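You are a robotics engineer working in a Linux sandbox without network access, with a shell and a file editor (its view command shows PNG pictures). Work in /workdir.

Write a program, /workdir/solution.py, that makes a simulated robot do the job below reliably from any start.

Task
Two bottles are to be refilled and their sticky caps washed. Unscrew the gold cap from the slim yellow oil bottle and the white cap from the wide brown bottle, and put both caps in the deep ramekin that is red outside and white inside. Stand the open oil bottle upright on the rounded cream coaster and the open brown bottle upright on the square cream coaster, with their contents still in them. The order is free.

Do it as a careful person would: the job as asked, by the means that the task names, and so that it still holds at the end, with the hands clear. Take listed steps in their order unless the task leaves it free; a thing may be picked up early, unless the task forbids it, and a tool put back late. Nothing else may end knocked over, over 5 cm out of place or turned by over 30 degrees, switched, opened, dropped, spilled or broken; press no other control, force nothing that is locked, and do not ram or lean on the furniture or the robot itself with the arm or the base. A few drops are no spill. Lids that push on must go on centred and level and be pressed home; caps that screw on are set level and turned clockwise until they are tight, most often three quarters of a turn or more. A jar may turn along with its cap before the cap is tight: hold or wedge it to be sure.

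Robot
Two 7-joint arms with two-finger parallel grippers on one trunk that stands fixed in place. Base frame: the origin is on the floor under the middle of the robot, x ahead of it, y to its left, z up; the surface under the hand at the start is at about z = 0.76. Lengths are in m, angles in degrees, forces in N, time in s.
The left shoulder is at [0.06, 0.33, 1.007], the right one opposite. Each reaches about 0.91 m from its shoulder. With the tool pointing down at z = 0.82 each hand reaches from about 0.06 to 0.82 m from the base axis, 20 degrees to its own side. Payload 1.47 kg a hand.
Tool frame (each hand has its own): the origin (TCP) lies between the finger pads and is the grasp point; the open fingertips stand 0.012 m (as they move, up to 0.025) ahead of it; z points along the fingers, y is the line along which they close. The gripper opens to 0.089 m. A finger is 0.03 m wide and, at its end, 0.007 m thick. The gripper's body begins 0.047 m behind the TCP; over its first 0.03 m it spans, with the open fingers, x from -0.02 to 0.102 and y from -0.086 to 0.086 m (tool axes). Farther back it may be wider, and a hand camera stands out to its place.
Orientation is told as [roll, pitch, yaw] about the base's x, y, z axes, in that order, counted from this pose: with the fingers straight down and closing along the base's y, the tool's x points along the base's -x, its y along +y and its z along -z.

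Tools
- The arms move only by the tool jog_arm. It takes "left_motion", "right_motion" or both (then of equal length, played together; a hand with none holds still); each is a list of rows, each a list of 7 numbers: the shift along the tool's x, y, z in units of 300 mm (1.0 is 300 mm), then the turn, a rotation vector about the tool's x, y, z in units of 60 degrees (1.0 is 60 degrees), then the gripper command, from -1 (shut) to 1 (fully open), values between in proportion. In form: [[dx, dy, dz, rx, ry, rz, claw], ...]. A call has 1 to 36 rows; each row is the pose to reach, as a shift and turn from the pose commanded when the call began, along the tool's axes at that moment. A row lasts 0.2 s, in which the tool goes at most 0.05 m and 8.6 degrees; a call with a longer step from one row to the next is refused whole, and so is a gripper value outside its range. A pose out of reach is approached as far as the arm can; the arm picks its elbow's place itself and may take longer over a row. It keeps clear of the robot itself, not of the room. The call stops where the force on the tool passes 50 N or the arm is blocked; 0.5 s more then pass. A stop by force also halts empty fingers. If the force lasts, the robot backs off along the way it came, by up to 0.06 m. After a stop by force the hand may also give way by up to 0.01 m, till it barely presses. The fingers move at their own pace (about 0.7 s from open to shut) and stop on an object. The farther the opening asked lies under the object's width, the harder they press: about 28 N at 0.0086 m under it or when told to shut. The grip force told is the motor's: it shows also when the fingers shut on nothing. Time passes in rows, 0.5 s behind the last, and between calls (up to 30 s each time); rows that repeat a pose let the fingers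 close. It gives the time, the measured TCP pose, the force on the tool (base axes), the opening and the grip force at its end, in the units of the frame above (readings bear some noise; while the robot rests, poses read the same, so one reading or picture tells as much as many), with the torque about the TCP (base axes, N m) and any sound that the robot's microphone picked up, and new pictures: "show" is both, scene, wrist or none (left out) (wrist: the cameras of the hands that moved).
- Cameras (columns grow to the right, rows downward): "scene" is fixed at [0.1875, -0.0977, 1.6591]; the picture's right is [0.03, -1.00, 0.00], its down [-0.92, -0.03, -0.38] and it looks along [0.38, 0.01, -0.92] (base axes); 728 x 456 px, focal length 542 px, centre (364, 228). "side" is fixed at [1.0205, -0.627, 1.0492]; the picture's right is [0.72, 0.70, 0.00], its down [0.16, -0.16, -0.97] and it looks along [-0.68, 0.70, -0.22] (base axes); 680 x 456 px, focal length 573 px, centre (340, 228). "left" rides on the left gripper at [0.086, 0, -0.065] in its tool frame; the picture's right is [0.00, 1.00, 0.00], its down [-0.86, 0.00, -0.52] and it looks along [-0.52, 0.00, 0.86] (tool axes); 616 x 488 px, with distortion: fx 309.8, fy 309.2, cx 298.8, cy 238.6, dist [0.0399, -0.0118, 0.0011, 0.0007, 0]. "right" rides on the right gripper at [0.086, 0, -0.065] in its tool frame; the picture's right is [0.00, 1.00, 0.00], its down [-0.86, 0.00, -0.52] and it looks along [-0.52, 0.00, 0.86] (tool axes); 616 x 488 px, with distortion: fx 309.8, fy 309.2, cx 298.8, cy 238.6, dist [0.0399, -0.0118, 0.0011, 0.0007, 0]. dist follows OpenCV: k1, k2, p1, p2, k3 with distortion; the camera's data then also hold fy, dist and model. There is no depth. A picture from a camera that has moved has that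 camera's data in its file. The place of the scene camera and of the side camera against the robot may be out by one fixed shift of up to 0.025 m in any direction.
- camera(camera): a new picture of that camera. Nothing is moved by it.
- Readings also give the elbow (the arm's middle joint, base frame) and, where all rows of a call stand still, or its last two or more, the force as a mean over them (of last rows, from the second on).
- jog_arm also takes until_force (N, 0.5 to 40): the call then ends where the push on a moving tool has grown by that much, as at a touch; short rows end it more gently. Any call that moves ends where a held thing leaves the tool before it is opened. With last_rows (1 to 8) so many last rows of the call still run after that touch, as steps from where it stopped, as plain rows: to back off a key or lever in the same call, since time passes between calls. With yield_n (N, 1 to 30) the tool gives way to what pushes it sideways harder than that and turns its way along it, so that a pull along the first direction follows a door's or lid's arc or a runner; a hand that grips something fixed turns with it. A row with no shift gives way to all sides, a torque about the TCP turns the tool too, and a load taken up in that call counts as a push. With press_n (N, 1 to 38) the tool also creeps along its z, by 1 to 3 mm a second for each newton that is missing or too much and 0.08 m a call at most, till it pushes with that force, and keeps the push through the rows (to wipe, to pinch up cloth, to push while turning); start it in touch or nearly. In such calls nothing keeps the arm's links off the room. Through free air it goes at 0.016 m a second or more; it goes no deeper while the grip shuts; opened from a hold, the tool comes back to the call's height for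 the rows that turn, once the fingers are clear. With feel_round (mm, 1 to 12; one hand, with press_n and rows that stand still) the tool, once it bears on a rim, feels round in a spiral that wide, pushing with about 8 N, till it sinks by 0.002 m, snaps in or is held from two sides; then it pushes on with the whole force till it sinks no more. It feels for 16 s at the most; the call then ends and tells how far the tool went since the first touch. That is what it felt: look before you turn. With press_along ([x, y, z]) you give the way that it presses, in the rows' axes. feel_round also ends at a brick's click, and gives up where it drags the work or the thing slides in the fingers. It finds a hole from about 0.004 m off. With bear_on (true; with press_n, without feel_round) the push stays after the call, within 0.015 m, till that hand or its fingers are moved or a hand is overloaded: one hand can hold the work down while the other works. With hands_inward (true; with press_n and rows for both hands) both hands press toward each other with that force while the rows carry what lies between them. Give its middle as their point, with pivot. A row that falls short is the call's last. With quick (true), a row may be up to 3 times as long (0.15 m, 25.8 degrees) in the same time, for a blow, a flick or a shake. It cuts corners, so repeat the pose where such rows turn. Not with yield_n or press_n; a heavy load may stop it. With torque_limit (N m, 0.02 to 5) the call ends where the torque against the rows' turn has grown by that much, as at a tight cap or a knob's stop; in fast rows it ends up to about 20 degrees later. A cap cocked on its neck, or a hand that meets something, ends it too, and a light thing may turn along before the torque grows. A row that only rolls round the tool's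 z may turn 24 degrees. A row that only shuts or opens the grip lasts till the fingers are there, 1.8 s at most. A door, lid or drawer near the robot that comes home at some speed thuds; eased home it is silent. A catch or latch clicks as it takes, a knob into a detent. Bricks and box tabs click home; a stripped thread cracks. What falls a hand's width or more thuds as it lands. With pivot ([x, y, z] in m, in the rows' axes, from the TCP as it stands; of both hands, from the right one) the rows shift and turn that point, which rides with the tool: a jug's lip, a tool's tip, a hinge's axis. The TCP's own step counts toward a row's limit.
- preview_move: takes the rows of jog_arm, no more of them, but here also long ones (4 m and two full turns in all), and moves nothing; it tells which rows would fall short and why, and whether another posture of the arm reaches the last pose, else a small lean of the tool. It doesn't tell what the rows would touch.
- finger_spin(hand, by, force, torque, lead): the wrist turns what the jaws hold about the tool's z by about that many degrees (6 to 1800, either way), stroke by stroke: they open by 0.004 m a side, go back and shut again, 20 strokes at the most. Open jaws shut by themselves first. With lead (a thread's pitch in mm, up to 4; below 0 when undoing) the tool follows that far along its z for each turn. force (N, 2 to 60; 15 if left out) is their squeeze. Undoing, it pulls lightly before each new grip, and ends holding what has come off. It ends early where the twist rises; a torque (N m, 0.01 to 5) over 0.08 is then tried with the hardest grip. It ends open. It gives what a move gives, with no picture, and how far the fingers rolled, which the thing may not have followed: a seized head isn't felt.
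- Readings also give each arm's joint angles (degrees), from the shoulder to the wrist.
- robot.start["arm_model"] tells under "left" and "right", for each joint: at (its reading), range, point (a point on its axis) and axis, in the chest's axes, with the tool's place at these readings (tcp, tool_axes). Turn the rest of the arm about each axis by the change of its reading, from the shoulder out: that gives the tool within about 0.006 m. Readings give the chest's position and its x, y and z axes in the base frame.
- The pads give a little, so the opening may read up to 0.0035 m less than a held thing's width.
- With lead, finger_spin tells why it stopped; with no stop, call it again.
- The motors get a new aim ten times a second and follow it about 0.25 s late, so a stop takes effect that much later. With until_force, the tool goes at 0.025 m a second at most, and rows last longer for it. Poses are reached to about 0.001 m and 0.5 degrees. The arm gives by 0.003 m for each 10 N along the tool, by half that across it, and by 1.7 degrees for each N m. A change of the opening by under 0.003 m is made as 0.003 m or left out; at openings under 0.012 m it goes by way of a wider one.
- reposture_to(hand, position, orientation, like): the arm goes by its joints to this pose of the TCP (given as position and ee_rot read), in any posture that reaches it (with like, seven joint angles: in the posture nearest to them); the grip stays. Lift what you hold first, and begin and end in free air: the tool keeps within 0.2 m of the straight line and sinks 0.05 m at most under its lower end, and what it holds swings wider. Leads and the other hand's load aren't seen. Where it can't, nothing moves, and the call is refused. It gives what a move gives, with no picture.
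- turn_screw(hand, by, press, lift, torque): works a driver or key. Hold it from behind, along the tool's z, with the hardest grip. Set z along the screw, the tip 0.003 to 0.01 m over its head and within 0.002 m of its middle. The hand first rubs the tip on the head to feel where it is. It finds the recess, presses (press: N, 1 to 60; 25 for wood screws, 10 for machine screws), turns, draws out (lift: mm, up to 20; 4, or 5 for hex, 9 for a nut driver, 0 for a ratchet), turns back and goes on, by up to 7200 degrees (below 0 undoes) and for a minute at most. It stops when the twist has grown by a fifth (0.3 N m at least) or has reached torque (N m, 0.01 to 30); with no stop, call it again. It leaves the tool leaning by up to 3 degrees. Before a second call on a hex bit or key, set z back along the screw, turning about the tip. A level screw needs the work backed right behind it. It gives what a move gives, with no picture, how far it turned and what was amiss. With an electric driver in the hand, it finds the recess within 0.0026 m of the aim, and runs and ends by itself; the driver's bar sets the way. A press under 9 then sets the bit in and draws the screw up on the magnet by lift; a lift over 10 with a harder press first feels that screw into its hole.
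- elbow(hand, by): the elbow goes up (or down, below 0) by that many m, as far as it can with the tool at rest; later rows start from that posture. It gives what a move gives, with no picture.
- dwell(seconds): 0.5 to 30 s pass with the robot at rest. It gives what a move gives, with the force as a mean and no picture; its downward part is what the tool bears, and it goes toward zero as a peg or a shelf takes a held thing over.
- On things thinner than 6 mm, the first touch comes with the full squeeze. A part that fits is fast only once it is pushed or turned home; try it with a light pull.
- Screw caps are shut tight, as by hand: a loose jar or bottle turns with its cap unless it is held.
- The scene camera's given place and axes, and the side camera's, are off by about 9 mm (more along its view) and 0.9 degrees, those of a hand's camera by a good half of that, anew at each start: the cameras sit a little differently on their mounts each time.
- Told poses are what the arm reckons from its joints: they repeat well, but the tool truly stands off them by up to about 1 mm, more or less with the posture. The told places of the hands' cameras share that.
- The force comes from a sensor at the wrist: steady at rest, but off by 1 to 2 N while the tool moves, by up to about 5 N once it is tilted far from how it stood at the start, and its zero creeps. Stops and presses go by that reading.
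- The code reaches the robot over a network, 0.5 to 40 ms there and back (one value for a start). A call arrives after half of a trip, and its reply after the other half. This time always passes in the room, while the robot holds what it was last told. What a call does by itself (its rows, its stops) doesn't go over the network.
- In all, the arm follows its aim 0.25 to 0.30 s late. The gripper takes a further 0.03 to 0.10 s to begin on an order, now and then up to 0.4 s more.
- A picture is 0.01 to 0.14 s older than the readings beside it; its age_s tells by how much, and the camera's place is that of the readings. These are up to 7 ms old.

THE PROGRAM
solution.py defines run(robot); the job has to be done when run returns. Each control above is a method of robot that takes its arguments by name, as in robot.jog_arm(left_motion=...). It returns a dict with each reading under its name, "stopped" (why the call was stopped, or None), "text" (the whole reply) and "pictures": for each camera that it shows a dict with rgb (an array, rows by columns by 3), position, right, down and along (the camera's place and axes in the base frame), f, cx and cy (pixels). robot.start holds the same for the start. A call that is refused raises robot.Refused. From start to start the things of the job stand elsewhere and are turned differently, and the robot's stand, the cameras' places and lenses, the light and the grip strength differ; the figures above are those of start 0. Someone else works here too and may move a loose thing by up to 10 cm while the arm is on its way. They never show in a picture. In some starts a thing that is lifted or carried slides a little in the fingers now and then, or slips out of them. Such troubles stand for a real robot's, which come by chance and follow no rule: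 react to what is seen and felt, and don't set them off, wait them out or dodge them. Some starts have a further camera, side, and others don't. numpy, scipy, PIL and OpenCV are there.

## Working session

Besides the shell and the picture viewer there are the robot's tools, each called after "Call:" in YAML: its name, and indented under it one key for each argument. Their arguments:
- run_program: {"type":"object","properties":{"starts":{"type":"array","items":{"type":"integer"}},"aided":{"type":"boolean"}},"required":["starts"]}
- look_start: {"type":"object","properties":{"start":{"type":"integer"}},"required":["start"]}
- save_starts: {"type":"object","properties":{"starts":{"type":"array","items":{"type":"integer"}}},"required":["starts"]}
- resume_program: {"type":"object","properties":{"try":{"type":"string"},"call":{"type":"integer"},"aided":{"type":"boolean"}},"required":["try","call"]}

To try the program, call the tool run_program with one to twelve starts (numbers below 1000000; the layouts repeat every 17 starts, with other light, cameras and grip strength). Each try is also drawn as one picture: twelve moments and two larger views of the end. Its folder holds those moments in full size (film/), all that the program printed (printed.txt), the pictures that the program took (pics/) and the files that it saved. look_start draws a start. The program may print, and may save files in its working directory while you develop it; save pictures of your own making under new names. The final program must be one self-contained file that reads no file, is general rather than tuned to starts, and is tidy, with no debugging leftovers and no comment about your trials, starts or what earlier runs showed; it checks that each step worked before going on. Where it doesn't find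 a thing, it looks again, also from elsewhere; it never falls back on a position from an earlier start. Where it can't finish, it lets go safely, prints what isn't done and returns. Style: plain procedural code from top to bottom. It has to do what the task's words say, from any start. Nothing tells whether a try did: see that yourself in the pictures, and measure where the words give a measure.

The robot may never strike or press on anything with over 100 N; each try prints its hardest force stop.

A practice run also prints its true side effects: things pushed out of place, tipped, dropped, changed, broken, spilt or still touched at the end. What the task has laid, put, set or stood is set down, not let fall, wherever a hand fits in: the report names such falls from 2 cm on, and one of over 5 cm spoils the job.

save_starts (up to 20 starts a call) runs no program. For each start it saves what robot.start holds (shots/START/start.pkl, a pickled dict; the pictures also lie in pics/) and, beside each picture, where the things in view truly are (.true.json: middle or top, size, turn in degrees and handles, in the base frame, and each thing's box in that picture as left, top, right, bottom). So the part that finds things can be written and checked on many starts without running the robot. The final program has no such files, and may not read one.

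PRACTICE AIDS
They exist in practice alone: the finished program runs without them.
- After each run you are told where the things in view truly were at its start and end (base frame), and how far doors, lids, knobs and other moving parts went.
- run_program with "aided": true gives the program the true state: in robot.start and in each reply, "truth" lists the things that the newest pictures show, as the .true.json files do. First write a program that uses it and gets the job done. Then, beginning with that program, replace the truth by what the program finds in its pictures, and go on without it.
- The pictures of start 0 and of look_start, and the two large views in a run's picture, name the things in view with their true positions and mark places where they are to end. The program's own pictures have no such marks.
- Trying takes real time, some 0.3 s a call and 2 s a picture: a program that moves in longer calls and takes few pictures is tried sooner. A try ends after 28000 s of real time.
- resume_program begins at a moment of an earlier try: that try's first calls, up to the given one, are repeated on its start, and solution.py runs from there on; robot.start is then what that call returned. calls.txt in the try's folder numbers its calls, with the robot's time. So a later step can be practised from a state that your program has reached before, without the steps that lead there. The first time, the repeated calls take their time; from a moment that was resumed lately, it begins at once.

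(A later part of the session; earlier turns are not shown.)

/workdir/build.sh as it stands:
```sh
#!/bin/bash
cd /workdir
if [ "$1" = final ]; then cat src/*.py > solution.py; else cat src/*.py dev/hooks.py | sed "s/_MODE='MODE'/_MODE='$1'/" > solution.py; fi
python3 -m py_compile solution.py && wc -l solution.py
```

```bash
cd /workdir && cat src/b_vision.py
```

```text
# ---------------------------------------------------------------- cameras

def camera_axes(view):
    return np.array([view['right'], view['down'], view['along']])


def project(view, points):
    local = (np.asarray(points) - view['position']) @ camera_axes(view).T
    depth = np.maximum(local[..., 2], 1e-3)
    x, y = local[..., 0] / depth, local[..., 1] / depth
    k1, k2, p1, p2, k3 = view['dist']
    r2 = np.minimum(x * x + y * y, 2.5)
    gain = 1 + r2 * (k1 + r2 * (k2 + r2 * k3))
    u = x * gain + 2 * p1 * x * y + p2 * (r2 + 2 * x * x)
    v = y * gain + p1 * (r2 + 2 * y * y) + 2 * p2 * x * y
    return np.clip(np.stack([view['f'] * u + view['cx'], view['fy'] * v + view['cy']], -1), -9000, 9000)


def sight_lines(view, pixels):
    matrix = np.array([[view['f'], 0, view['cx']], [0, view['fy'], view['cy']], [0, 0, 1]])
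    flat = cv2.undistortPoints(np.asarray(pixels, float).reshape(-1, 1, 2), matrix, np.array(view['dist']))
    return over(flat.reshape(-1, 2), 1.0)


def meet_level(view, lines, z):
    rays = lines @ camera_axes(view)
    return (view['position'] + rays * ((z - view['position'][2]) / rays[:, 2:]))[:, :2]


def sample(image, pixels):
    pixels = pixels.astype(np.float32)
    return cv2.remap(image, pixels[..., 0], pixels[..., 1], cv2.INTER_LINEAR)


def remounted(view, mount):
    """The view with its camera shifted and turned by the six numbers of the mount's error."""
    axes = camera_axes(view)
    right, down, along = Rotation.from_rotvec(mount[3:6]).as_matrix().T @ axes
    return dict(view, position=view['position'] + mount[:3] @ axes, right=right, down=down, along=along)


def calibrate(views):
    """The mount's error and the table's level that make the table's speckles agree between views."""
    sift = cv2.SIFT_create(1200)
    marks = []
    for view in views:
        points, codes = sift.detectAndCompute(cv2.cvtColor(view['rgb'], cv2.COLOR_RGB2GRAY),
                                              view['clear'].astype(np.uint8))
        marks.append((sight_lines(view, [point.pt for point in points]), codes))
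    spots = [meet_level(view, lines, ROUGH_TABLE) for view, (lines, _) in zip(views, marks)]
    pairs = []
    for i, j in combinations(range(len(views)), 2):
        near = (distance(spots[i][:, None], spots[j]) < 0.04).astype(np.uint8)
        found = cv2.BFMatcher().knnMatch(marks[i][1], marks[j][1], 2, near)
        good = [m[0] for m in found if len(m) == 2 and m[0].distance < 0.6 * m[1].distance]
        if good:
            pairs.append((i, j, marks[i][0][[m.queryIdx for m in good]], marks[j][0][[m.trainIdx for m in good]]))
    if not pairs:
        raise Trouble('the pictures of the table do not match each other')

    def gaps(guess):
        moved = [remounted(view, guess) for view in views]
        return np.concatenate([meet_level(moved[i], a, guess[6]) - meet_level(moved[j], b, guess[6])
                               for i, j, a, b in pairs]).ravel()

    guess = np.r_[np.zeros(6), ROUGH_TABLE]
    for scale in (0.005, 0.0007):
        guess = least_squares(gaps, guess, loss='cauchy', f_scale=scale, x_scale=0.01).x
    if np.sum(np.abs(gaps(guess)) < 0.001) < 300:
        raise Trouble('the hand camera could not be calibrated')
    # The pictures tell the level to about 2 mm; within that, the table's nominal level is the better guess.
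    table = guess[6] + np.clip(ROUGH_TABLE - guess[6], -0.002, 0.002)
    return least_squares(lambda mount: gaps(np.r_[mount, table]), guess[:6], loss='cauchy', f_scale=0.0007).x, table


def blot(view, mask, points):
    """Clear the mask where the hull of these points shows, unless it lies beside or behind the camera."""
    if ((points - view['position']) @ view['along']).min() > 0.02:
        cv2.fillConvexPoly(mask, cv2.convexHull(project(view, points).reshape(-1, 2).astype(np.int32)), 0)


def blot_thing(view, mask, shape, foot):
    rings = [foot + h * UP + (r + 0.003) * heading(np.arange(0, 360, 20)) for h, r in SHAPES[shape]['body']]
    for pair in zip(rings, rings[1:]):
        blot(view, mask, np.array(pair))


def clear_of_fingers(view, place, axes, opening):
    """1 where the picture shows the room, 0 where the hand's own fingers are."""
    mask = np.ones(view['rgb'].shape[:2], np.float32)
    tip = fingertip(opening)
    for side in (-1, 1):
        for thick, front, back in ((0.016, tip + 0.003, tip - 0.045), (0.050, tip - 0.040, -0.050)):
            corners = [[x, side * (opening / 2 + y), z]
                       for x in (-0.018, 0.018) for y in (-0.003, thick) for z in (front, back)]
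            blot(view, mask, np.array(corners) @ axes.T + place)
    return mask


def bare_table(views, table):
    """The cells of the plan where two views show the same speckles at the table's level."""
    layers = []
    for view in views:
        pixels = project(view, over(PLAN, table))
        grey = np.log(sample(blur(view['rgb'].mean(-1, dtype=np.float32), 0.6), pixels) + 20)
        detail = blur(grey, 0.7) - blur(grey, 2.5)
        seen = ndimage.minimum_filter(sample(view['clear'], pixels), 7) > 0.5
        layers.append((detail, np.sqrt(blur(detail ** 2, 3) + 0.01 ** 2), seen))
    agreement = np.max([blur(a[0] * b[0], 3) / (a[1] * b[1]) * (a[2] & b[2])
                        for a, b in combinations(layers, 2)], axis=0)
    bare = ndimage.binary_opening(ndimage.median_filter(agreement, 7) > 0.62, iterations=4)
    labels, _ = ndimage.label(bare)
    return labels == 1 + np.argmax(np.bincount(labels.ravel(), minlength=2)[1:])


def table_colour(views, bare, table):
    samples = []
    for view in views:
        pixels = project(view, over(PLAN, table))
        samples.append(sample(blur(view['rgb'], 1.0), pixels)[bare & (sample(view['clear'], pixels) > 0.5)])
    return np.median(np.concatenate(samples), axis=0).astype(np.float32)


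def classify(view, reference):
    """Add to the view how much each pixel looks like each colour, measured against the table's."""
    level = np.log((blur(view['rgb'].astype(np.float32), 1.0) + 3) / (reference + 3))
    light = level[..., 1]
    red, blue = level[..., 0] - light, level[..., 2] - light
    grain = np.sqrt(np.maximum(blur(light ** 2, 1.5) - blur(light, 1.5) ** 2, 0))
    pale = ramp(blue, -0.02, 0.06) * ramp(red, 0.08, 0.03)
    view['colours'] = {
        'yellow': ramp(blue, -0.25, -0.45) * ramp(red, 0.32, 0.24) * ramp(red, -0.08, 0.0),
        'gold': ramp(blue, -0.25, -0.45) * ramp(red, 0.55, 0.4) * ramp(red, -0.08, 0.0),
        'brown': ramp(light, -0.5, -0.8) * ramp(red, 0.12, 0.25) * ramp(red, 0.8, 0.6),
        'red': ramp(red + 0.4 * blue, 0.06, 0.16),
        'dark': ramp(light, -0.6, -1.0),
        'white': pale * ramp(light, -0.9, -0.5) * ramp(grain, 0.10, 0.05),
        'plain': pale * ramp(light, -0.4, -0.1) * ramp(grain, 0.03, 0.012),
    }
    view['tones'] = np.dstack([light, 2 * red, 2 * blue])
    return view


# ---------------------------------------------------------------- finding things

def ring_kernel(inner, outer):
    steps = np.arange(-int(outer / CELL) - 1, int(outer / CELL) + 2) * CELL
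    radius = np.hypot(*np.meshgrid(steps, steps))
    ring = ((radius >= inner) & (radius <= outer)).astype(np.float32)
    return ring / ring.sum()


def colour_evidence(shape, views, level):
    """For each cell of the plan, how well the colours fit the shape standing there."""
    total, weight = 0, 0
    for view in views:
        score, seen = 0, 1
        for colour, h, inner, outer, factor in SHAPES[shape]['cues']:
            pixels = project(view, over(PLAN, level + h))
            clear = sample(view['clear'], pixels)
            kernel = ring_kernel(inner, outer)
            share = cv2.filter2D(clear, -1, kernel)
            score += factor * cv2.filter2D(clear * sample(view['colours'][colour], pixels), -1, kernel) / (share + 0.02)
            seen = np.minimum(seen, ramp(share, 0.3, 0.9) if factor > 0 else ramp(share, 0.1, 0.4))
        total, weight = total + score * seen, weight + seen
    return total / np.maximum(weight, min(len(views), 2) - 0.3)


def spaced(line, count):
    """Points evenly spread along a line, and points just ahead of them."""
    run = np.r_[0, np.cumsum(distance(line[1:], line[:-1]) + 1e-9)]
    marks = (np.arange(count) + 0.5) / count * run[-1]
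    return [np.stack([np.interp(marks + ahead, run, column) for column in line.T], -1) for ahead in (0, 0.0005)]


def outline(shape, eye, yaw):
    """Points on the edges that a camera at eye (from the shape's foot) sees, and points just along them."""
    model = SHAPES[shape]
    if 'corners' in model:
        loop = np.concatenate([(COASTER_HALF - r) * np.sqrt(2) * heading(45 + 90 * k)
                               + r * heading(90 * k + np.linspace(0, 90, 12))
                               for k, r in enumerate(model['corners'])])
        return spaced(np.vstack([loop, loop[:1]]) @ turn('z', yaw).T + COASTER_HEIGHT * UP, 80)
    # Seen from the eye, each slice of a turned shape covers a disc of the table.
    heights, radii = np.array(model['body']).T
    h = np.linspace(heights[0], heights[-1], 130)
    gain = eye[2] / (eye[2] - h)
    middles, sizes = np.hypot(*eye[:2]) * (gain - 1), np.interp(h, heights, radii) * gain
    far, near = (middles + sizes).max(), (middles - sizes).min()
    along = near + (far - near) * (1 - np.cos(np.linspace(0, np.pi, 120))) / 2
    widths = np.sqrt(np.maximum(sizes ** 2 - (along[:, None] - middles) ** 2, 0))
    half = np.c_[along, -widths.max(1), h[widths.argmax(1)]][1:-1]
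    edges = [spaced(np.vstack([half, half[::-1] * [1, -1, 1], half[:1]]), 72)]
    for level, radius in model['rims']:
        grown = eye[2] / (eye[2] - level)
        ring = radius * grown * heading(np.linspace(0, 360, 73)) + [np.hypot(*eye[:2]) * (grown - 1), 0, level]
        points, onward = spaced(ring, 40)
        hidden = (np.hypot(points[:, :1] - middles, points[:, 1:2]) < sizes)[:, h > level + 0.002].any(1)
        edges.append((points[~hidden], onward[~hidden]))
    points, onward = (np.concatenate(part) for part in zip(*edges))
    frame = turn('z', azimuth_of(-eye))
    return [eye + (over(p @ frame.T, 0.0) - eye) * (1 - points[:, 2:] / eye[2]) for p in (points, onward)]


def edge_evidence(shape, views, level, centre, shifts, yaw):
    """For each shift from centre, how sharp the pictures are on the outline and how calm within it."""
    total, count, whole = 0, 0, 0
    for view in views:
        foot = over(centre, level)
        points, onward = outline(shape, view['position'] - foot, yaw)
        along = project(view, foot + onward) - project(view, foot + points)
        normal = along[:, ::-1] * [-1, 1] / (np.linalg.norm(along, axis=1, keepdims=True) + 1e-9)
        pixels = project(view, foot + points + over(shifts, 0.0)[:, None])
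        outside, inside, deep = (sample(view['tones'], pixels + step * normal) for step in PROBES)
        jump, ripple = np.linalg.norm(outside - inside, axis=-1), np.linalg.norm(inside - deep, axis=-1)
        seen = sample(view['clear'], pixels) > 0.5
        total += (seen * (jump / (jump + 0.2) - 0.7 * ripple / (ripple + 0.2))).sum(1)
        count, whole = count + seen.sum(1), max(whole, len(points))
    return total / np.maximum(count, 0.6 * whole)


def square_of_shifts(step, count):
    steps = np.arange(-count, count + 1) * step
    return np.stack(np.meshgrid(steps, steps), -1).reshape(-1, 2)


def value_at(grid, xy):
    """The plan's grid read at these places."""
    cells = (np.asarray(xy)[..., :2] - PLAN[0, 0]) / CELL
    flat = ndimage.map_coordinates(grid, cells.reshape(-1, 2).T, order=1, mode='nearest')
    return flat.reshape(cells.shape[:-1])


def gap_to(cells):
    """For each cell of the plan, the distance to the nearest of these cells."""
    return ndimage.distance_transform_edt(~cells) * CELL


def fit_outline(shape, views, level, centre, colours):
    """The place near centre where the shape's outline fits best, and how well it fits there."""
    yaws, count = (np.arange(0, 360, 10.0), 10) if 'corners' in SHAPES[shape] else ([0.0], 18)
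    for shifts in (square_of_shifts(0.014 / count, count), square_of_shifts(0.0003, 5)):
        edges = np.array([edge_evidence(shape, views, level, centre, shifts, yaw) for yaw in yaws])
        i, j = np.unravel_index(np.argmax(edges + 0.3 * value_at(colours, centre + shifts)), edges.shape)
        centre = centre + shifts[j]
        yaws = yaws[i] + np.linspace(-6, 6, 7) if len(yaws) > 1 else yaws
    return centre, edges[i, j]


def peaks(grid, count):
    """The places of the highest few values of the plan's grid, well apart from each other."""
    grid, places = grid.copy(), []
    while len(places) < count and grid.max() > 0:
        places.append(PLAN[np.unravel_index(np.argmax(grid), grid.shape)])
        grid[distance(PLAN, places[-1]) < 0.04] = 0
    return places


def shows_rim(view, foot):
    """Whether the part of the rim that the view could show is where a ramekin at foot would have it."""
    rings = foot + RAMEKIN_HEIGHT * UP + np.linspace(0.040, 0.049, 19)[:, None, None] * heading(np.arange(0, 360, 5))
    pixels = project(view, rings)
    seen = sample(view['clear'], pixels).min(0) > 0.5
    return (sample(view['colours']['red'], pixels).max(0) > 0.5)[seen].sum() >= 0.7 * seen.sum()


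def shows_cap_in_ramekin(view, cap, foot):
    """Whether the view shows the cap inside the ramekin that stands at foot."""
    shifts = square_of_shifts(0.001, 34)
    reach = np.linalg.norm(shifts, axis=1)
    if cap == 'white cap':
        return edge_evidence(cap, [view], foot[2] + RAMEKIN_FLOOR, foot[:2], shifts[reach < 0.0145], 0).max() > 0.28
    # Glare can bleach all of the gold cap but its edge.
    mouth = project(view, foot + over(shifts[reach < 0.034], RAMEKIN_HEIGHT))[None]
    blue = sample(view['tones'], mouth)[..., 2]
    return sample(view['clear'], mouth).min() > 0.5 and np.median(blue) - np.percentile(blue, 1) > 0.42
```

```bash
cd /workdir && cat src/c_motion.py
```

```text
# ---------------------------------------------------------------- moving

def measured(job, hand):
    axes = Rotation.from_euler('xyz', job.now[hand + '_ee_rot'], degrees=True).as_matrix() @ TOOL_DOWN
    return np.array(job.now[hand + '_position']), axes


def opening_of(job, hand):
    return job.now[hand + '_width']


def claw(opening):
    return float(np.clip(2 * opening / FULL_OPEN - 1, -1, 1))


def grips(job, hand, width):
    """Whether the shut fingers stand as they would on a thing this wide; their pads give a little."""
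    return abs(opening_of(job, hand) + 0.0007 - width) < (0.003 if hand == 'right' else 0.006)


def held_foot(job):
    place, axes = measured(job, 'right')
    return place + axes @ job.foot_in_hand


def note(job, reply):
    """Keep the robot's reply.  If the carried thing has left the fingers, mark where to look for it."""
    job.now = reply
    if job.held and opening_of(job, 'right') < EMPTY_GRIP:
        job.places[job.held], job.held = held_foot(job)[:2], None


def move(job, hand, place, axes=None, step=0.04, twist=8.0, opening=None, **options):
    """Go straight to the pose.  True if the hand got there, False if something stopped it."""
    axes = job.aim[hand][1] if axes is None else axes
    if opening is not None:
        job.claw[hand] = claw(opening)
    while True:
        start, frame = job.aim[hand]
        shift = frame.T @ (place - start)
        spin = Rotation.from_matrix(frame.T @ axes).as_rotvec(degrees=True)
        count = int(np.ceil(max(np.linalg.norm(shift) / step, np.linalg.norm(spin) / twist, 1)))
        shares = np.arange(1, min(count, 36) + 1) / count
        rows = [[*(share * shift / 0.3).tolist(), *(share * spin / 60).tolist(), job.claw[hand]] for share in shares]
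        note(job, job.robot.jog_arm(**{hand + '_motion': rows}, **options))
        goal = start + frame @ shift * shares[-1]
        job.aim[hand] = goal, frame @ Rotation.from_rotvec(spin * shares[-1], degrees=True).as_matrix()
        if job.now['stopped'] or np.linalg.norm(measured(job, hand)[0] - goal) > 0.008:
            job.aim = {side: measured(job, side) for side in job.aim}
            return False
        if count <= 36:
            return True


def travel(job, hand, place, axes=None, **options):
    """A move through free air.  It goes on if it is cut short by the loss of the carried thing."""
    if np.linalg.norm(measured(job, hand)[0] - job.aim[hand][0]) > 0.0015:
        job.aim[hand] = measured(job, hand)
    held = job.held
    while not move(job, hand, place, axes, **options):
        if held == job.held:
            raise Trouble(f"the {hand} hand did not get to {np.round(place, 2)}: {job.now['stopped'] or 'too far'}")
        held = job.held


def reposture(job, hand, place, axes, posture):
    angles = Rotation.from_matrix(axes @ TOOL_DOWN).as_euler('xyz', degrees=True)
    for _ in range(4):
        held = job.held
        try:
            note(job, job.robot.reposture_to(hand=hand, position=np.asarray(place, float).tolist(),
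                                             orientation=angles.tolist(), like=np.asarray(posture, float).tolist()))
        except job.robot.Refused:
            start = job.aim[hand][0]
            move(job, hand, start + 0.15 * (place - start) + 0.02 * UP)
            continue
        job.aim[hand] = measured(job, hand)
        if not job.now['stopped']:
            return
        if held == job.held:
            break
    raise Trouble(f'the {hand} arm cannot change its posture')


def set_fingers(job, hand, opening):
    job.claw[hand] = claw(opening)
    note(job, job.robot.jog_arm(**{hand + '_motion': [[0, 0, 0, 0, 0, 0, job.claw[hand]]] * 3}))


def load(job):
    """The downward pull on the right hand at rest."""
    note(job, job.robot.dwell(seconds=0.5))
    return -job.now['right_ft_force'][2]


def shoulder(job, hand):
    return np.array(job.arms[hand]['point'][0]) + job.chest


def forward(job, hand, angles):
    """The tool's place and axes, and each joint's place and axis, at these joint angles."""
    arm = job.arms[hand]
    frame, offset, joints, axes = np.eye(3), job.chest, [], []
    for point, axis, rest, angle in zip(np.array(arm['point']), np.array(arm['axis']), arm['at'], angles):
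        joints.append(frame @ point + offset)
        axes.append(frame @ axis)
        swing = cv2.Rodrigues(axis * np.radians(angle - rest))[0]
        frame, offset = frame @ swing, offset + frame @ (point - swing @ point)
    return frame @ arm['tcp'] + offset, frame @ np.array(arm['tool_axes']).T, np.array(joints), np.array(axes)


def posture_for(job, hand, place, axes, seed):
    """Joint angles near the seed that reach the pose well inside the joints' ranges, or None."""
    low, high = np.array(job.arms[hand]['range']).T + [[10], [-10]]
    low[3] = 35
    angles = np.array(seed, float)
    for _ in range(40):
        tool, frame, joints, joint_axes = forward(job, hand, angles)
        error = np.r_[place - tool, 0.3 * Rotation.from_matrix(axes @ frame.T).as_rotvec()]
        if np.linalg.norm(error) < 0.001:
            return angles
        jacobian = np.vstack([np.cross(joint_axes, tool - joints).T, 0.3 * joint_axes.T])
        change = np.degrees(jacobian.T @ np.linalg.solve(jacobian @ jacobian.T + 3e-4 * np.eye(6), error))
        angles = np.clip(angles + change / max(1, np.abs(change).max() / 15), low, high)
    return None


def outward(job, xy):
    return azimuth_of(over(xy, 0.0) - shoulder(job, 'right'))


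def lean_for(job, place):
    """The least outward lean of the right hand with which its arm is not stretched at this place."""
    base = shoulder(job, 'right')
    for lean in np.arange(0.0, 56.0):
        frame = overhand(outward(job, place), lean)
        wrist = place - 0.247 * frame[:, 2] - 0.076 * frame[:, 0]
        if np.linalg.norm(wrist - base) < 0.615:
            break
    return lean


def rise(job, z, step=0.025):
    """Draw the right hand back along its fingers up to the level z, unless it is that high."""
    start, frame = job.aim['right']
    if start[2] < z - 0.003:
        travel(job, 'right', start + frame[:, 2] * (z - start[2]) / frame[2, 2], step=step)


def hover(job, place, lean=0.0, roll=0.0, **options):
    """Bring the right hand to a place, rising before it crosses the table or rolls, and sinking after."""
    azimuth, way = outward(job, place), [place]
    alike = job.aim['right'][1][:, 1] @ overhand(azimuth, 0, roll)[:, 1]
    if distance(job.aim['right'][0], place) > 0.02 or alike < 0.9:
        rise(job, job.table + CROSSING)
        if place[2] < job.table + CROSSING - 0.005:
            way = [over(place, job.table + CROSSING), place]
    # The wrist cannot roll round the back, so a wide roll goes by way of the front.
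    if alike < -0.5:
        middle = (job.aim['right'][0] + way[0]) / 2
        travel(job, 'right', middle, overhand(outward(job, middle), lean_for(job, middle)))
    for point in way:
        care = dict(until_force=6) if point[2] < job.table + CROSSING - 0.04 else {}
        travel(job, 'right', point, overhand(azimuth, max(lean, lean_for(job, point)), roll), **care, **options)


# ---------------------------------------------------------------- looking

def is_open(job, name):
    return job.caps.get(name) in ('lifted', 'astray', 'in the ramekin')


def shape_of(job, name):
    return 'open ' + name if is_open(job, name) else name


def level_of(job, name, xy):
    """The level that a thing at xy stands on."""
    coasters = [job.places[coaster] for coaster in COASTERS.values() if coaster in job.places]
    raised = 'body' in SHAPES[name] and any(distance(xy, coaster) < 0.03 for coaster in coasters)
    return job.table + COASTER_HEIGHT * raised


def raw_view(job):
    view = dict(job.robot.camera(camera='right')['pictures']['right'])
    view['clear'] = clear_of_fingers(view, *measured(job, 'right'), opening_of(job, 'right'))
    return view


def take_view(job):
    view = classify(remounted(raw_view(job), job.mount), job.reference)
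    if job.held:
        blot_thing(view, view['clear'], shape_of(job, job.held), held_foot(job))
    return view


def without_others(job, views, name):
    """The views with the bottles and the ramekin blotted out, but for the named thing."""
    masked = [dict(view, clear=view['clear'].copy()) for view in views]
    for other, xy in job.places.items():
        if other != name and other in (*COASTERS, 'ramekin'):
            for view in masked:
                blot_thing(view, view['clear'], shape_of(job, other), over(xy, level_of(job, other, xy)))
    return masked


def candidates(job, name, shape, views, near, within):
    """The likeliest few places of a thing of this shape in the views, as (colour fit, edge fit, place)."""
    region, away, level = job.tabletop, 0.0, job.table
    if near is not None:
        away, level = distance(PLAN, near), level_of(job, name, near)
        region = region & (away < within)
    if name in CAPS.values() or name in COASTERS.values():
        region = region & (gap_to(job.bare) < (0.03 if name == 'gold cap' and near is not None else 0.01))
        views = without_others(job, views, name)
    if name == 'white cap':
        for coaster in COASTERS.values():
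            region = region & (distance(PLAN, job.places[coaster]) > COASTER_HALF)
    colours = colour_evidence(shape, views, level)
    found = []
    for seed in peaks(np.where(region & (colours > 0.25), colours + 1 - 3 * away, 0), 4):
        xy, edges = fit_outline(shape, views, level_of(job, name, seed), seed, colours)
        if name in COASTERS.values():
            square, rounded = (fit_outline(s, views, level, xy, colours)[1] for s in COASTERS.values())
            if (square > 0.85 * rounded) != (name == 'square coaster'):
                continue
        unmoved = near is not None and distance(xy, near) < 0.004
        found.append((float(value_at(colours, seed)), edges + 0.05 * unmoved, xy))
    return found


def find(job, name, views, near=None, within=0.14):
    """Look for a thing in the views and note its place.  True if it is found."""
    shapes = [name, 'open ' + name] if job.caps.get(name) == 'perhaps on' else [shape_of(job, name)]
    found = [(colours + 2 * edges, xy) for shape in shapes
             for colours, edges, xy in candidates(job, name, shape, views, near, within)
             if colours >= SHAPES[shape]['least'][0] and edges >= SHAPES[shape]['least'][1]]
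    if found:
        job.places[name] = max(found, key=lambda candidate: candidate[0])[1]
    return bool(found)


def survey_views(job, snap):
    views = []
    rise(job, job.table + CROSSING)
    for x, y, h, azimuth, lean in SURVEY:
        travel(job, 'right', np.array([x, y, job.table + h]), overhand(azimuth, lean), step=0.048)
        views.append(snap(job))
    return views


def look_around(job, name):
    """Views of a thing's last place, one at a time: from close above it, then wider from both sides."""
    xy = job.places[name]
    back = -0.25 * size_of(name)[1] * heading(outward(job, xy))
    for side, h, lean in ((0.0, CROSSING + 0.005, 0), (0.11, 0.27, 10), (-0.11, 0.27, 10)):
        hover(job, over(xy, job.table + h) + back + side * heading(outward(job, xy) + 90), lean)
        yield take_view(job)


def find_in_survey(job, name, views):
    return find(job, name, views) or any(find(job, name, [view]) for view in views)


def locate(job, name):
    """Find a thing afresh, around its last place or else anywhere on the table, and measure it from close by."""
    last = job.places.get(name)
    if last is None or not any(find(job, name, [view], last) for view in look_around(job, name)):
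        if not find_in_survey(job, name, survey_views(job, take_view)):
            raise Trouble(f'the {name} cannot be found on the table')
    hand = job.aim['right'][0]
    if distance(hand, job.places[name]) > 0.06 or hand[2] > job.table + CROSSING + 0.02:
        find(job, name, [next(look_around(job, name))], job.places[name], within=0.03)
    return job.places[name]


def straighten_right(job):
    x, y, h, azimuth, lean = SURVEY[0]
    reposture(job, 'right', np.array([x, y, job.table + h]), overhand(azimuth, lean), RIGHT_POSTURE)


def survey(job):
    """Calibrate the right hand's camera, map the bare table and find the five things."""
    reposture(job, 'left', LEFT_REST, underhand(25, 0), LEFT_REST_POSTURE)
    straighten_right(job)
    views = survey_views(job, raw_view)
    job.mount, job.table = calibrate(views)
    views = [remounted(view, job.mount) for view in views]
    bare = bare_table(views, job.table)
    job.reference = table_colour(views, bare, job.table)
    job.bare = job.tabletop = gap_to(bare) < 0.07
    views = [classify(view, job.reference) for view in views]
    for name in ('ramekin', *COASTERS, *COASTERS.values()):
        if not find_in_survey(job, name, views):
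            locate(job, name)
        bare |= distance(PLAN, job.places[name]) < size_of(name)[0] + 0.004
    specks, _ = ndimage.label(~bare)
    bare |= (np.bincount(specks.ravel()) * CELL ** 2 < 0.0003)[specks]
    job.bare = gap_to(~bare) > 0.006


# ---------------------------------------------------------------- planning

def terrain(job, moving):
    """How high things stand in each cell of the plan, leaving out the one that is being handled."""
    heights = np.where(job.bare, 0, UNKNOWN_HEIGHT).astype(np.float32)
    for name, xy in job.places.items():
        if name != moving:
            radius, height = size_of(name)
            cells = distance(PLAN, xy) < radius + (0.015 if name in COASTERS else 0)
            heights[cells] = np.maximum(heights[cells], height + level_of(job, name, xy) - job.table)
    return heights


def widened(heights, radius):
    return cv2.dilate(heights, (ring_kernel(0, radius) > 0).astype(np.uint8))


def obstacles(job, moving):
    """The terrain widened for each of the hand's balls."""
    heights = terrain(job, moving)
    return [widened(heights, radius + 0.012) for radius in hand_balls(FULL_OPEN)[:, 3]]


def intrusion(job, maps, way, axes, opening):
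    """How far, in all, the obstacles stand up into the hand along its way."""
    total = 0.0
    for ball, heights in zip(hand_balls(opening), maps):
        centres = way + axes @ ball[:3]
        room = np.maximum(centres[:, 2] - ball[3] - 0.01 - job.table, 0.001)
        total += max(0.0, (value_at(heights, centres) - room).max())
    return total


def roomiest_roll(job, name, place, lean, opening):
    """The roll with which the right hand, reaching down to the named thing, keeps clearest of the others."""
    maps, azimuth = obstacles(job, name), outward(job, place)
    way = place - np.linspace(0, 0.1, 6)[:, None] * overhand(azimuth, lean)[:, 2]
    return min((0, 30, -30, 60, -60, 90, -90, 120, -120),
               key=lambda roll: intrusion(job, maps, way, overhand(azimuth, lean, roll), opening) + 5e-5 * abs(roll))


def room_at(job, name, xy):
    """How far the named thing, standing at xy, would be from other things and from the table's edge."""
    return value_at(gap_to(terrain(job, name) > 0), xy) - size_of(name)[0]


def free_spots(job, name):
    spots = PLAN[::10, ::10].reshape(-1, 2)
    return spots[room_at(job, name, spots) > 0.015]


def route(job, name, start, goal):
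    """A way for a bottle that stays as low as it can: its bend, and the height that it has to clear."""
    radius = size_of(name)[0] + 0.010
    heights = terrain(job, name)
    for end in (start, goal):
        heights[(distance(PLAN, end) < radius + 0.006) & (heights > COASTER_HEIGHT + 0.001)] = 0
    heights = widened(heights, radius)
    bends = np.vstack([(start + goal) / 2, PLAN[::10, ::10][job.bare[::10, ::10]]])
    reach = distance(bends, shoulder(job, 'right'))
    furthest = max(distance(end, shoulder(job, 'right')) for end in (start, goal))
    bends = bends[(reach < max(furthest, 0.66) + 0.001) & (reach > 0.25)]
    shares = np.linspace(0, 1, 60)[:, None, None]
    way = np.concatenate([start + shares * (bends - start), bends + shares * (goal - bends)])
    highest = np.maximum(value_at(heights, way).max(0), COASTER_HEIGHT)
    best = np.argmin(distance(bends, start) + distance(bends, goal) + 8 * highest)
    return bends[best], float(highest[best])


def hold_poses(job, xy, azimuth):
    """Where the left hand enters, where it waits short of the bottle and where it holds it, and its axes."""
    hold = over(xy, job.table + HOLD_HEIGHT) - 0.003 * heading(azimuth)
    home = heading(azimuth_of(shoulder(job, 'left') - hold))
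    above = hold + 0.14 * UP - 0.13 * heading(azimuth)
    return above + 0.13 * UP + 0.06 * home, above, hold, underhand(azimuth, HOLD_LEAN)


def links(job, hand, angles):
    joints = forward(job, hand, angles)[2][[0, 3, 5, 6]]
    return np.concatenate([np.linspace(a, b, 8) for a, b in zip(joints, joints[1:])])


def plan_hold(job, xy, maps):
    """A direction from which the left hand can steady a bottle at xy, with its posture on entering; or None."""
    cap = over(xy, job.table + 0.15)
    if lean_for(job, cap) > 0 or distance(xy, shoulder(job, 'right')) < 0.25:
        return None
    straight = azimuth_of(cap - shoulder(job, 'left'))
    for offset in (25, -25, 35, -35, 15, -15, 45, -45, 55, -55):
        azimuth = straight + offset
        entry, above, hold, axes = hold_poses(job, xy, azimuth)
        tried = any(distance(xy, spot) < 0.02 and abs(azimuth - angle) < 12 for spot, angle in job.holds_tried)
        twisted = outward(job, xy) - (azimuth - STROKE) > 155
        if tried or twisted or intrusion(job, maps, np.linspace(above, hold, 8), axes, FULL_OPEN):
            continue
        side = -np.sign(offset)
        postures = [posture_for(job, 'left', hold, axes, [-straight, 45, 0, 90, 120 * side, 25, 50 * side])]
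        for place in (above, entry):
            if postures[-1] is not None:
                postures.append(posture_for(job, 'left', place, axes, postures[-1]))
        right = posture_for(job, 'right', cap, overhand(azimuth), RIGHT_POSTURE)
        if right is None or postures[-1] is None or min(posture[5] for posture in postures) < 10:
            continue
        left_links, right_links = links(job, 'left', postures[0]), links(job, 'right', right)
        if np.linalg.norm(left_links[:, None] - right_links, axis=-1).min() > 0.16 and left_links[15, 0] > 0.2:
            return azimuth, postures[-1]
    return None


def plan_station(job, name):
    """Where to open a bottle: on its coaster if both hands can work there, else on bare table close to it."""
    maps = obstacles(job, name)
    start, coaster = job.places[name], job.places[COASTERS[name]]
    spots = np.vstack([start, free_spots(job, name)])
    costs = distance(spots, coaster) + np.r_[0, np.full(len(spots) - 1, 0.06)]
    if distance(start, coaster) > ON_SPOT:
        spots, costs = np.vstack([coaster, spots]), np.r_[0, costs]
    best = None
    for index in np.argsort(costs):
        if best and best[0] <= costs[index]:
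            break
        hold = plan_hold(job, spots[index], maps)
        if hold:
            cost = costs[index] + 4 * (route(job, name, spots[index], coaster)[1] - COASTER_HEIGHT)
            if not best or cost < best[0]:
                best = cost - 1e-6, spots[index], hold
    if not best:
        raise Trouble(f'there is no room for both hands to work on the {name}')
    return best[1:]
```

```bash
cd /workdir && cat src/d_job.py
```

```text
# ---------------------------------------------------------------- carrying

def grasp_place(xy, top, axes, width, depth):
    """The tool point at which the fingers reach this deep past the top of a thing this wide."""
    return over(xy, top - depth / 2) + axes[:, 2] * (depth / 2 - fingertip(width))


def let_go(job, gap):
    """Open the right hand by this gap beyond the width of what it grips."""
    job.held = None
    set_fingers(job, 'right', opening_of(job, 'right') + gap)


def pick_up(job, name, least_lean=0.0):
    """Grip a bottle or a stray cap by its top, where the last look finds it.  True if the hand has it."""
    shape = shape_of(job, name)
    width, height = top_width(shape), size_of(shape)[1]
    for _ in range(4):
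        xy = job.places[name]
        foot = over(xy, level_of(job, name, xy))
        lean = max(least_lean, lean_for(job, foot + (height + 0.07) * UP))
        depth = BOTTLE_GRIP if name in COASTERS else CAP_GRIP
        place = grasp_place(xy, foot[2] + height, overhand(outward(job, xy), lean), width, depth)
        roll = 0 if name in COASTERS else roomiest_roll(job, name, place, lean, width + 0.028)
        axes = overhand(outward(job, xy), lean, roll)
        hover(job, place - 0.065 * axes[:, 2], lean, roll, opening=width + 0.028)
        if not find(job, name, [take_view(job)], xy):
            locate(job, name)
        elif distance(job.places[name], xy) < 0.008:
            break
    else:
        return False
    if move(job, 'right', place + over(job.places[name] - xy, 0.0), axes, step=0.008, until_force=4):
        set_fingers(job, 'right', 0)
        if grips(job, 'right', width) if name in COASTERS else opening_of(job, 'right') > EMPTY_GRIP:
            job.held, job.foot_in_hand, job.tilt = name, axes.T @ (foot - place), (lean, roll)
            del job.places[name]
            return True
        set_fingers(job, 'right', width + 0.028)
    rise(job, job.table + CROSSING)
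    return False


def bring(job, xy, z, **options):
    """Move the foot of the held thing to this point, upright.  False if the move was cut short."""
    axes = overhand(outward(job, xy), *job.tilt)
    return move(job, 'right', over(xy, z) - axes @ job.foot_in_hand, axes, **options)


def carry_to(job, goal):
    """Take the held thing low over the table to above the goal.  False if it leaves the fingers."""
    name, start = job.held, held_foot(job)
    bend, height = route(job, name, start[:2], goal)
    # Should the thing slip out, the fingers pass over its top.
    z = max(job.table + height + BOTTLE_GRIP + 0.002 + 0.015 * np.sin(np.radians(job.tilt[0])), start[2])
    for xy, step in ((start, 0.008), (bend, 0.018), (goal, 0.018)):
        arrived = bring(job, xy, z, step=step, twist=5)
        if not job.held:
            return False
        if not arrived:
            raise Trouble(f"the way of the {name} is blocked: {job.now['stopped'] or 'too far'}")
    return True


def lookout(job, coaster):
    """A spot beside the coaster from which the camera sees it past the held bottle."""
    heights = widened(terrain(job, job.held), size_of(job.held)[0] + 0.012)
    angles, reaches = (grid.ravel() for grid in np.meshgrid(np.arange(-60, 61, 15), (0.07, 0.09, 0.11)))
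    spots = coaster - reaches[:, None] * heading(outward(job, coaster) + angles)[:, :2]
    costs = (8 * np.maximum(value_at(heights, spots), COASTER_HEIGHT) + distance(spots, held_foot(job))
             + 0.002 * np.abs(angles) + 2 * np.abs(reaches - 0.09)
             + 5 * np.maximum(0.24 - distance(spots, shoulder(job, 'right')), 0))
    return spots[np.argmin(costs)]


def carry_to_coaster(job):
    """Take the held bottle to above its coaster.  False if the coaster is not seen there or the bottle is lost."""
    coaster = COASTERS[job.held]
    for _ in range(3):
        expected = job.places[coaster]
        if not carry_to(job, lookout(job, expected)):
            return False
        # A coaster that was missed from here before, and yet was in its place, is taken to be there still.
        if not find(job, coaster, [take_view(job)], expected) and distance(expected, job.missed_at) > ON_SPOT:
            job.missed_at = expected
            return False
        if distance(job.places[coaster], expected) > 0.02:
            continue
        expected = job.places[coaster]
        if not carry_to(job, expected):
            return False
        if not find(job, coaster, [take_view(job)], expected) or distance(job.places[coaster], expected) < 0.012:
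            job.places[coaster] = expected
            return True
    return False


def set_down(job):
    """Lower the held thing until it touches, let go of it and draw back."""
    name, foot = job.held, held_foot(job)
    level = level_of(job, name, foot)
    if foot[2] > level + 0.03:
        bring(job, foot, level + 0.025, step=0.01, until_force=4)
    if job.held:
        bring(job, foot, level - 0.014, step=0.002, until_force=2.5)
    job.places[name] = foot[:2]
    if job.held:
        let_go(job, 0.012)
    rise(job, job.table + CROSSING + 0.02)


def set_aside(job):
    """Stand the held thing on a free spot near by, with room for the hand."""
    spots = free_spots(job, job.held)
    reach = distance(spots, shoulder(job, 'right'))
    costs = (distance(spots, held_foot(job)) - 4 * np.minimum(room_at(job, job.held, spots), 0.08)
             + (reach > 0.55) + (reach < 0.25))
    if carry_to(job, spots[np.argmin(costs)]):
        set_down(job)


def move_bottle(job, name, goal):
    """Carry a bottle to a spot, or to its coaster if that is the goal, and stand it there."""
    coaster = COASTERS[name]
    onto_coaster = distance(goal, job.places[coaster]) < 0.001
    beyond = over(goal, job.table + 0.17) + 0.04 * onto_coaster * heading(outward(job, goal))
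    if not pick_up(job, name, lean_for(job, beyond)):
        return
    if carry_to_coaster(job) if onto_coaster else carry_to(job, goal):
        set_down(job)
    elif job.held:
        set_aside(job)
        locate(job, coaster)
    else:
        set_fingers(job, 'right', top_width(name) + 0.028)
        rise(job, job.table + CROSSING + 0.02)


# ---------------------------------------------------------------- unscrewing

def withdraw_left(job):
    entry, above, _, _ = hold_poses(job, *job.left_at)
    set_fingers(job, 'left', FULL_OPEN)
    if measured(job, 'left')[0][2] < above[2] + 0.01:
        travel(job, 'left', above, step=0.02)
        travel(job, 'left', entry)
    reposture(job, 'left', LEFT_REST, underhand(25, 0), LEFT_REST_POSTURE)
    job.left_at = None


def steady(job, name, azimuth, posture):
    """Take hold of the standing bottle with the left hand, while the right one watches.  True if it has it."""
    xy = job.places[name]
    entry, above, hold, axes = hold_poses(job, xy, azimuth)
    watch = over(xy, level_of(job, name, xy) + size_of(name)[1] + 0.085)
    rise(job, job.table + CROSSING)
    travel(job, 'right', watch, overhand(azimuth), opening=top_width(name) + 0.02)
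    job.left_at = xy, azimuth
    job.holds_tried.append(job.left_at)
    reposture(job, 'left', entry, axes, posture)
    travel(job, 'left', above, axes, opening=FULL_OPEN)
    if not find(job, name, [take_view(job)], xy) or distance(job.places[name], xy) > ON_SPOT:
        return False
    if not move(job, 'left', hold, step=0.01, until_force=5):
        return False
    set_fingers(job, 'left', 0)
    return grips(job, 'left', 2 * size_of(name)[0])


def unscrew(job, name, azimuth):
    """Turn the cap of the steadied bottle anticlockwise, stroke by stroke, until a light pull lifts it."""
    cap, xy, width = CAPS[name], job.places[name], top_width(name)
    first, last = overhand(azimuth - STROKE), overhand(azimuth + STROKE)
    top = level_of(job, name, xy) + size_of(name)[1]
    place = grasp_place(xy, top, first, width, CAP_GRIP)
    travel(job, 'right', place + 0.045 * UP, first)
    if find(job, name, [take_view(job)], xy, within=0.015):
        place = grasp_place(job.places[name], top, first, width, CAP_GRIP)
    if not move(job, 'right', place, step=0.006, opening=width + 0.012, until_force=4):
        return
    slack, highest = load(job), place[2] + THREAD_RISE
    for _ in range(12):
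        set_fingers(job, 'right', 0)
        if grips(job, 'right', top_width('open ' + name)):
            job.caps[name] = 'astray'
            break
        place = over(place, min(place[2] + THREAD_LEAD * 2 * STROKE / 360, highest))
        if not grips(job, 'right', width) or not move(job, 'right', place, last):
            break
        move(job, 'right', place + 0.005 * UP, step=0.003)
        if load(job) - slack < 1.5 and move(job, 'right', place + 0.025 * UP, step=0.003, until_force=4):
            if grips(job, 'right', width) and grips(job, 'left', 2 * size_of(name)[0]):
                job.caps[name], job.held, job.tilt = 'lifted', cap, (0.0, 0.0)
                job.foot_in_hand = (fingertip(width) - CAP_GRIP + size_of(cap)[1]) * UP
                job.places.pop(cap, None)
                return
            job.caps[name] = 'perhaps on'
        if grips(job, 'right', width):
            move(job, 'right', place, last, step=0.003)
        set_fingers(job, 'right', width + 0.012)
        if job.aim['right'][0][2] > place[2] + 0.002 and not move(job, 'right', place, step=0.003, until_force=4):
            break
        travel(job, 'right', place, first, twist=20)
    set_fingers(job, 'right', width + 0.012)
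    rise(job, job.table + CROSSING)


def open_bottle(job, name):
    """Stand the bottle where both hands can work on it and take its cap off."""
    station = None
    for _ in range(7):
        xy = locate(job, name)
        if station is None or distance(xy, station) > ON_SPOT:
            station, (azimuth, posture) = plan_station(job, name)
        if distance(xy, station) > ON_SPOT:
            move_bottle(job, name, station)
            continue
        if steady(job, name, azimuth, posture):
            unscrew(job, name, azimuth)
        withdraw_left(job)
        if is_open(job, name):
            job.holds_tried.clear()
            return
        station = None
    raise Trouble(f'the {CAPS[name]} does not come off')


# ---------------------------------------------------------------- the ramekin

def seen_in_ramekin(job, cap):
    foot = over(locate(job, 'ramekin'), job.table)
    return any(shows_cap_in_ramekin(without_others(job, [view], 'ramekin')[0], cap, foot)
               for view in look_around(job, 'ramekin'))


def release_in_ramekin(job, slack):
    """Let go of the cap and rise.  True once nothing hangs on the fingers."""
    width = opening_of(job, 'right')
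    for _ in range(3):
        depth = job.aim['right'][0]
        let_go(job, 0.004)
        rise(job, depth[2] + 0.006, step=0.003)
        if load(job) - slack > 1.0:
            set_fingers(job, 'right', width - 0.005)
            set_fingers(job, 'right', width + 0.003)
        rise(job, depth[2] + 0.03, step=0.004)
        set_fingers(job, 'right', 0)
        if opening_of(job, 'right') < EMPTY_GRIP:
            rise(job, job.table + CROSSING)
            return True
        move(job, 'right', depth, step=0.003, until_force=3)
    let_go(job, 0.004)
    rise(job, job.table + CROSSING, step=0.01)
    return False


def put_in_ramekin(job):
    """Set the held cap down in the ramekin, on the floor or on the cap that lies there.  False if it gets away."""
    cap, width, top = job.held, opening_of(job, 'right'), job.table + FINGERS_IN_RAMEKIN + CAP_GRIP
    for _ in range(4):
        xy = job.places['ramekin']
        lean = lean_for(job, over(xy, job.table + 0.08))
        lowest = grasp_place(xy, top, overhand(outward(job, xy), lean), width, CAP_GRIP)
        roll = roomiest_roll(job, 'ramekin', lowest, lean, width)
        axes = overhand(outward(job, xy), lean, roll)
        hover(job, over(lowest - 0.03 * axes[:, 0], job.table + 0.16), lean, roll)
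        if job.held and not find(job, 'ramekin', [take_view(job)], xy):
            locate(job, 'ramekin')
        elif job.held and distance(job.places['ramekin'], xy) < 0.015:
            lowest, xy = lowest + over(job.places['ramekin'] - xy, 0.0), job.places['ramekin']
            travel(job, 'right', lowest + 0.045 * UP, axes, step=0.025)
            slack = load(job)
            if job.held and shows_rim(take_view(job), over(xy, job.table)):
                move(job, 'right', lowest, step=0.004, until_force=3)
                if job.held and job.aim['right'][0][2] < lowest[2] + 0.022:
                    job.places[cap] = xy
                    return release_in_ramekin(job, slack) and distance(locate(job, 'ramekin'), xy) < ON_SPOT
            rise(job, job.table + CROSSING)
        if not job.held:
            return False
    raise Trouble('the ramekin does not stay in one place')


def cap_to_ramekin(job, name):
    """Take the cap off the bottle and see that it ends in the ramekin, fetching it back if it gets away."""
    cap = CAPS[name]
    for _ in range(6):
        if job.caps[name] == 'lifted':
            job.caps[name] = 'perhaps on' if distance(job.places[cap], job.places[name]) < 0.03 else 'astray'
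        if not is_open(job, name):
            open_bottle(job, name)
        elif job.caps[name] == 'in the ramekin' or seen_in_ramekin(job, cap):
            break
        else:
            job.places.setdefault(cap, job.places[name])
            locate(job, cap)
            pick_up(job, cap)
        if job.held and put_in_ramekin(job):
            break
    else:
        raise Trouble(f'the {cap} does not get into the ramekin')
    job.caps[name] = 'in the ramekin'
    job.places.pop(cap, None)


# ---------------------------------------------------------------- the job

def on_coaster(job, name):
    return distance(locate(job, name), job.places[COASTERS[name]]) < ON_SPOT


def bottle_to_coaster(job, name):
    for _ in range(5):
        if not is_open(job, name) or on_coaster(job, name):
            return
        if distance(job.places[name], job.places[COASTERS[name]]) > 0.06:
            locate(job, COASTERS[name])
        move_bottle(job, name, job.places[COASTERS[name]])
    raise Trouble(f'the {name} does not get onto its coaster')


def let_go_safely(job):
    """After a failure: free both hands, putting down whatever the right one carries."""
    if not job.held:
        set_fingers(job, 'right', min(opening_of(job, 'right') + 0.012, FULL_OPEN))
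    if job.left_at:
        withdraw_left(job)
    try:
        if job.held:
            set_aside(job)
    except Trouble:
        if job.held:
            set_down(job)
    rise(job, job.table + CROSSING + 0.05)
    straighten_right(job)


def attempt(job, step, name):
    try:
        step(job, name)
    except (Trouble, job.robot.Refused) as trouble:
        print('Trouble:', trouble)
        let_go_safely(job)


def left_undone(job, name):
    """What is still missing for this bottle and its cap, by a fresh look at the bottle."""
    if not is_open(job, name):
        return [f'the {name} is still shut']
    undone = [] if job.caps[name] == 'in the ramekin' else [f'the {CAPS[name]} is not in the ramekin']
    try:
        if not on_coaster(job, name):
            undone.append(f'the {name} is not on the {COASTERS[name]}')
    except Trouble as trouble:
        undone.append(str(trouble))
    return undone


def run(robot):
    # A cap is 'on' its bottle, 'lifted', 'perhaps on' again after a slip, 'astray' or 'in the ramekin'.
    job = SimpleNamespace(robot=robot, now=robot.start, arms=robot.start['arm_model'], table=ROUGH_TABLE,
                          chest=np.array(robot.start['chest position']), claw={'left': 1.0, 'right': 1.0},
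                          places={}, caps=dict.fromkeys(CAPS, 'on'), held=None, left_at=None,
                          holds_tried=[], missed_at=np.zeros(2))
    job.aim = {hand: measured(job, hand) for hand in ('left', 'right')}
    undone = {name: [f'the {name} and its cap are not known to be in their places'] for name in COASTERS}
    try:
        survey(job)
        for _ in range(3):
            for name in [name for name in COASTERS if undone[name]]:
                attempt(job, cap_to_ramekin, name)
                attempt(job, bottle_to_coaster, name)
            views = survey_views(job, take_view)
            for coaster in COASTERS.values():
                find(job, coaster, views)
            undone = {name: left_undone(job, name) for name in COASTERS}
            if not any(undone.values()):
                break
        hover(job, np.array([0.4, -0.25, job.table + 0.33]))
    except (Trouble, robot.Refused) as trouble:
        print('Giving up:', trouble)
    for item in sum(undone.values(), []):
        print('Not done:', item)
```

```bash
cd /workdir && ./build.sh && cat dev/brief.py && cat dev/L.sh && ls runs | tail -20
```

```text
1347 solution.py
import sys,glob,re
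for pre in sys.argv[1:]:
    for d in sorted(glob.glob('runs/%s*'%pre)):
        out=[]; last=''
        for l in open(d+'/log.txt'):
            l=l.rstrip()
            if l.startswith('  #'): last=l.split()[0]
            if l.startswith('>'):
                w=l.split()
                if w[1] in('move_bottle','steady','unscrew','put_in_ramekin','set_aside','let_go_safely','lift_cap'): out.append(w[1][:6]+last)
                if w[1]=='pick_up' and 'cap' in l: out.append('PICKCAP'+last)
            elif l.startswith('<'):
                w=l.split()
                if 'False' in l or (w[1]=='roomiest_roll' and w[2]!='0') or (w[1]=='left_undone' and w[2]!='()'): out.append('['+l[2:80]+last+']')
            elif 'find' in l[:10]:
                m=re.search(r'err \[ *(\S+) +(\S+) *\]',l)
                if 'False' in l: out.append('no:'+l.split()[1][:5]+last)
                elif m and max(abs(float(m.group(1))),abs(float(m.group(2))))>3.5: out.append('ERR:'+l.split()[1][:5]+last+'(%s,%s)'%m.groups())
            elif 'STOP' in l and 'as much as was asked' not in l: out.append('\n   '+last+' '+l[l.index('STOP'):]+'\n')
            elif 'MOVED' in l: out.append('\n   '+last+' '+l.strip()+'\n')
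            elif not l.startswith(' ') and not l.startswith('real'): out.append('\n'+l[:200])
        print('==',d,' '.join(out))
L () 
{ 
    awk -v a=$2 -v b=$3 '/^  #/{n=substr($1,2)+0} n>=a&&n<=b' runs/$1*/log.txt | grep -v cand | sed -e 's/ q \[[^]]*\]//' -e 's/jog_arm //' -e 's/ Tz [^ ]*//' | cut -c1-170
}
LQ () 
{ 
    awk -v a=$2 -v b=$3 '/^  #/{n=substr($1,2)+0} n>=a&&n<=b' runs/$1*/log.txt | grep -v 'cand\|TRUTH' | sed -e 's/jog_arm //' -e 's/ Tz [^ ]*//' -e 's/ F \[[^]]*\]//' | cut -c1-190
}
011_start14
011_start15
011_start16
012_start21
012_start22
012_start23
012_start27
012_start30
012_start31
012_start32
012_start33
013_start34
013_start35
013_start36
013_start37
013_start41
013_start42
014_start43
014_start45
014_start46
```

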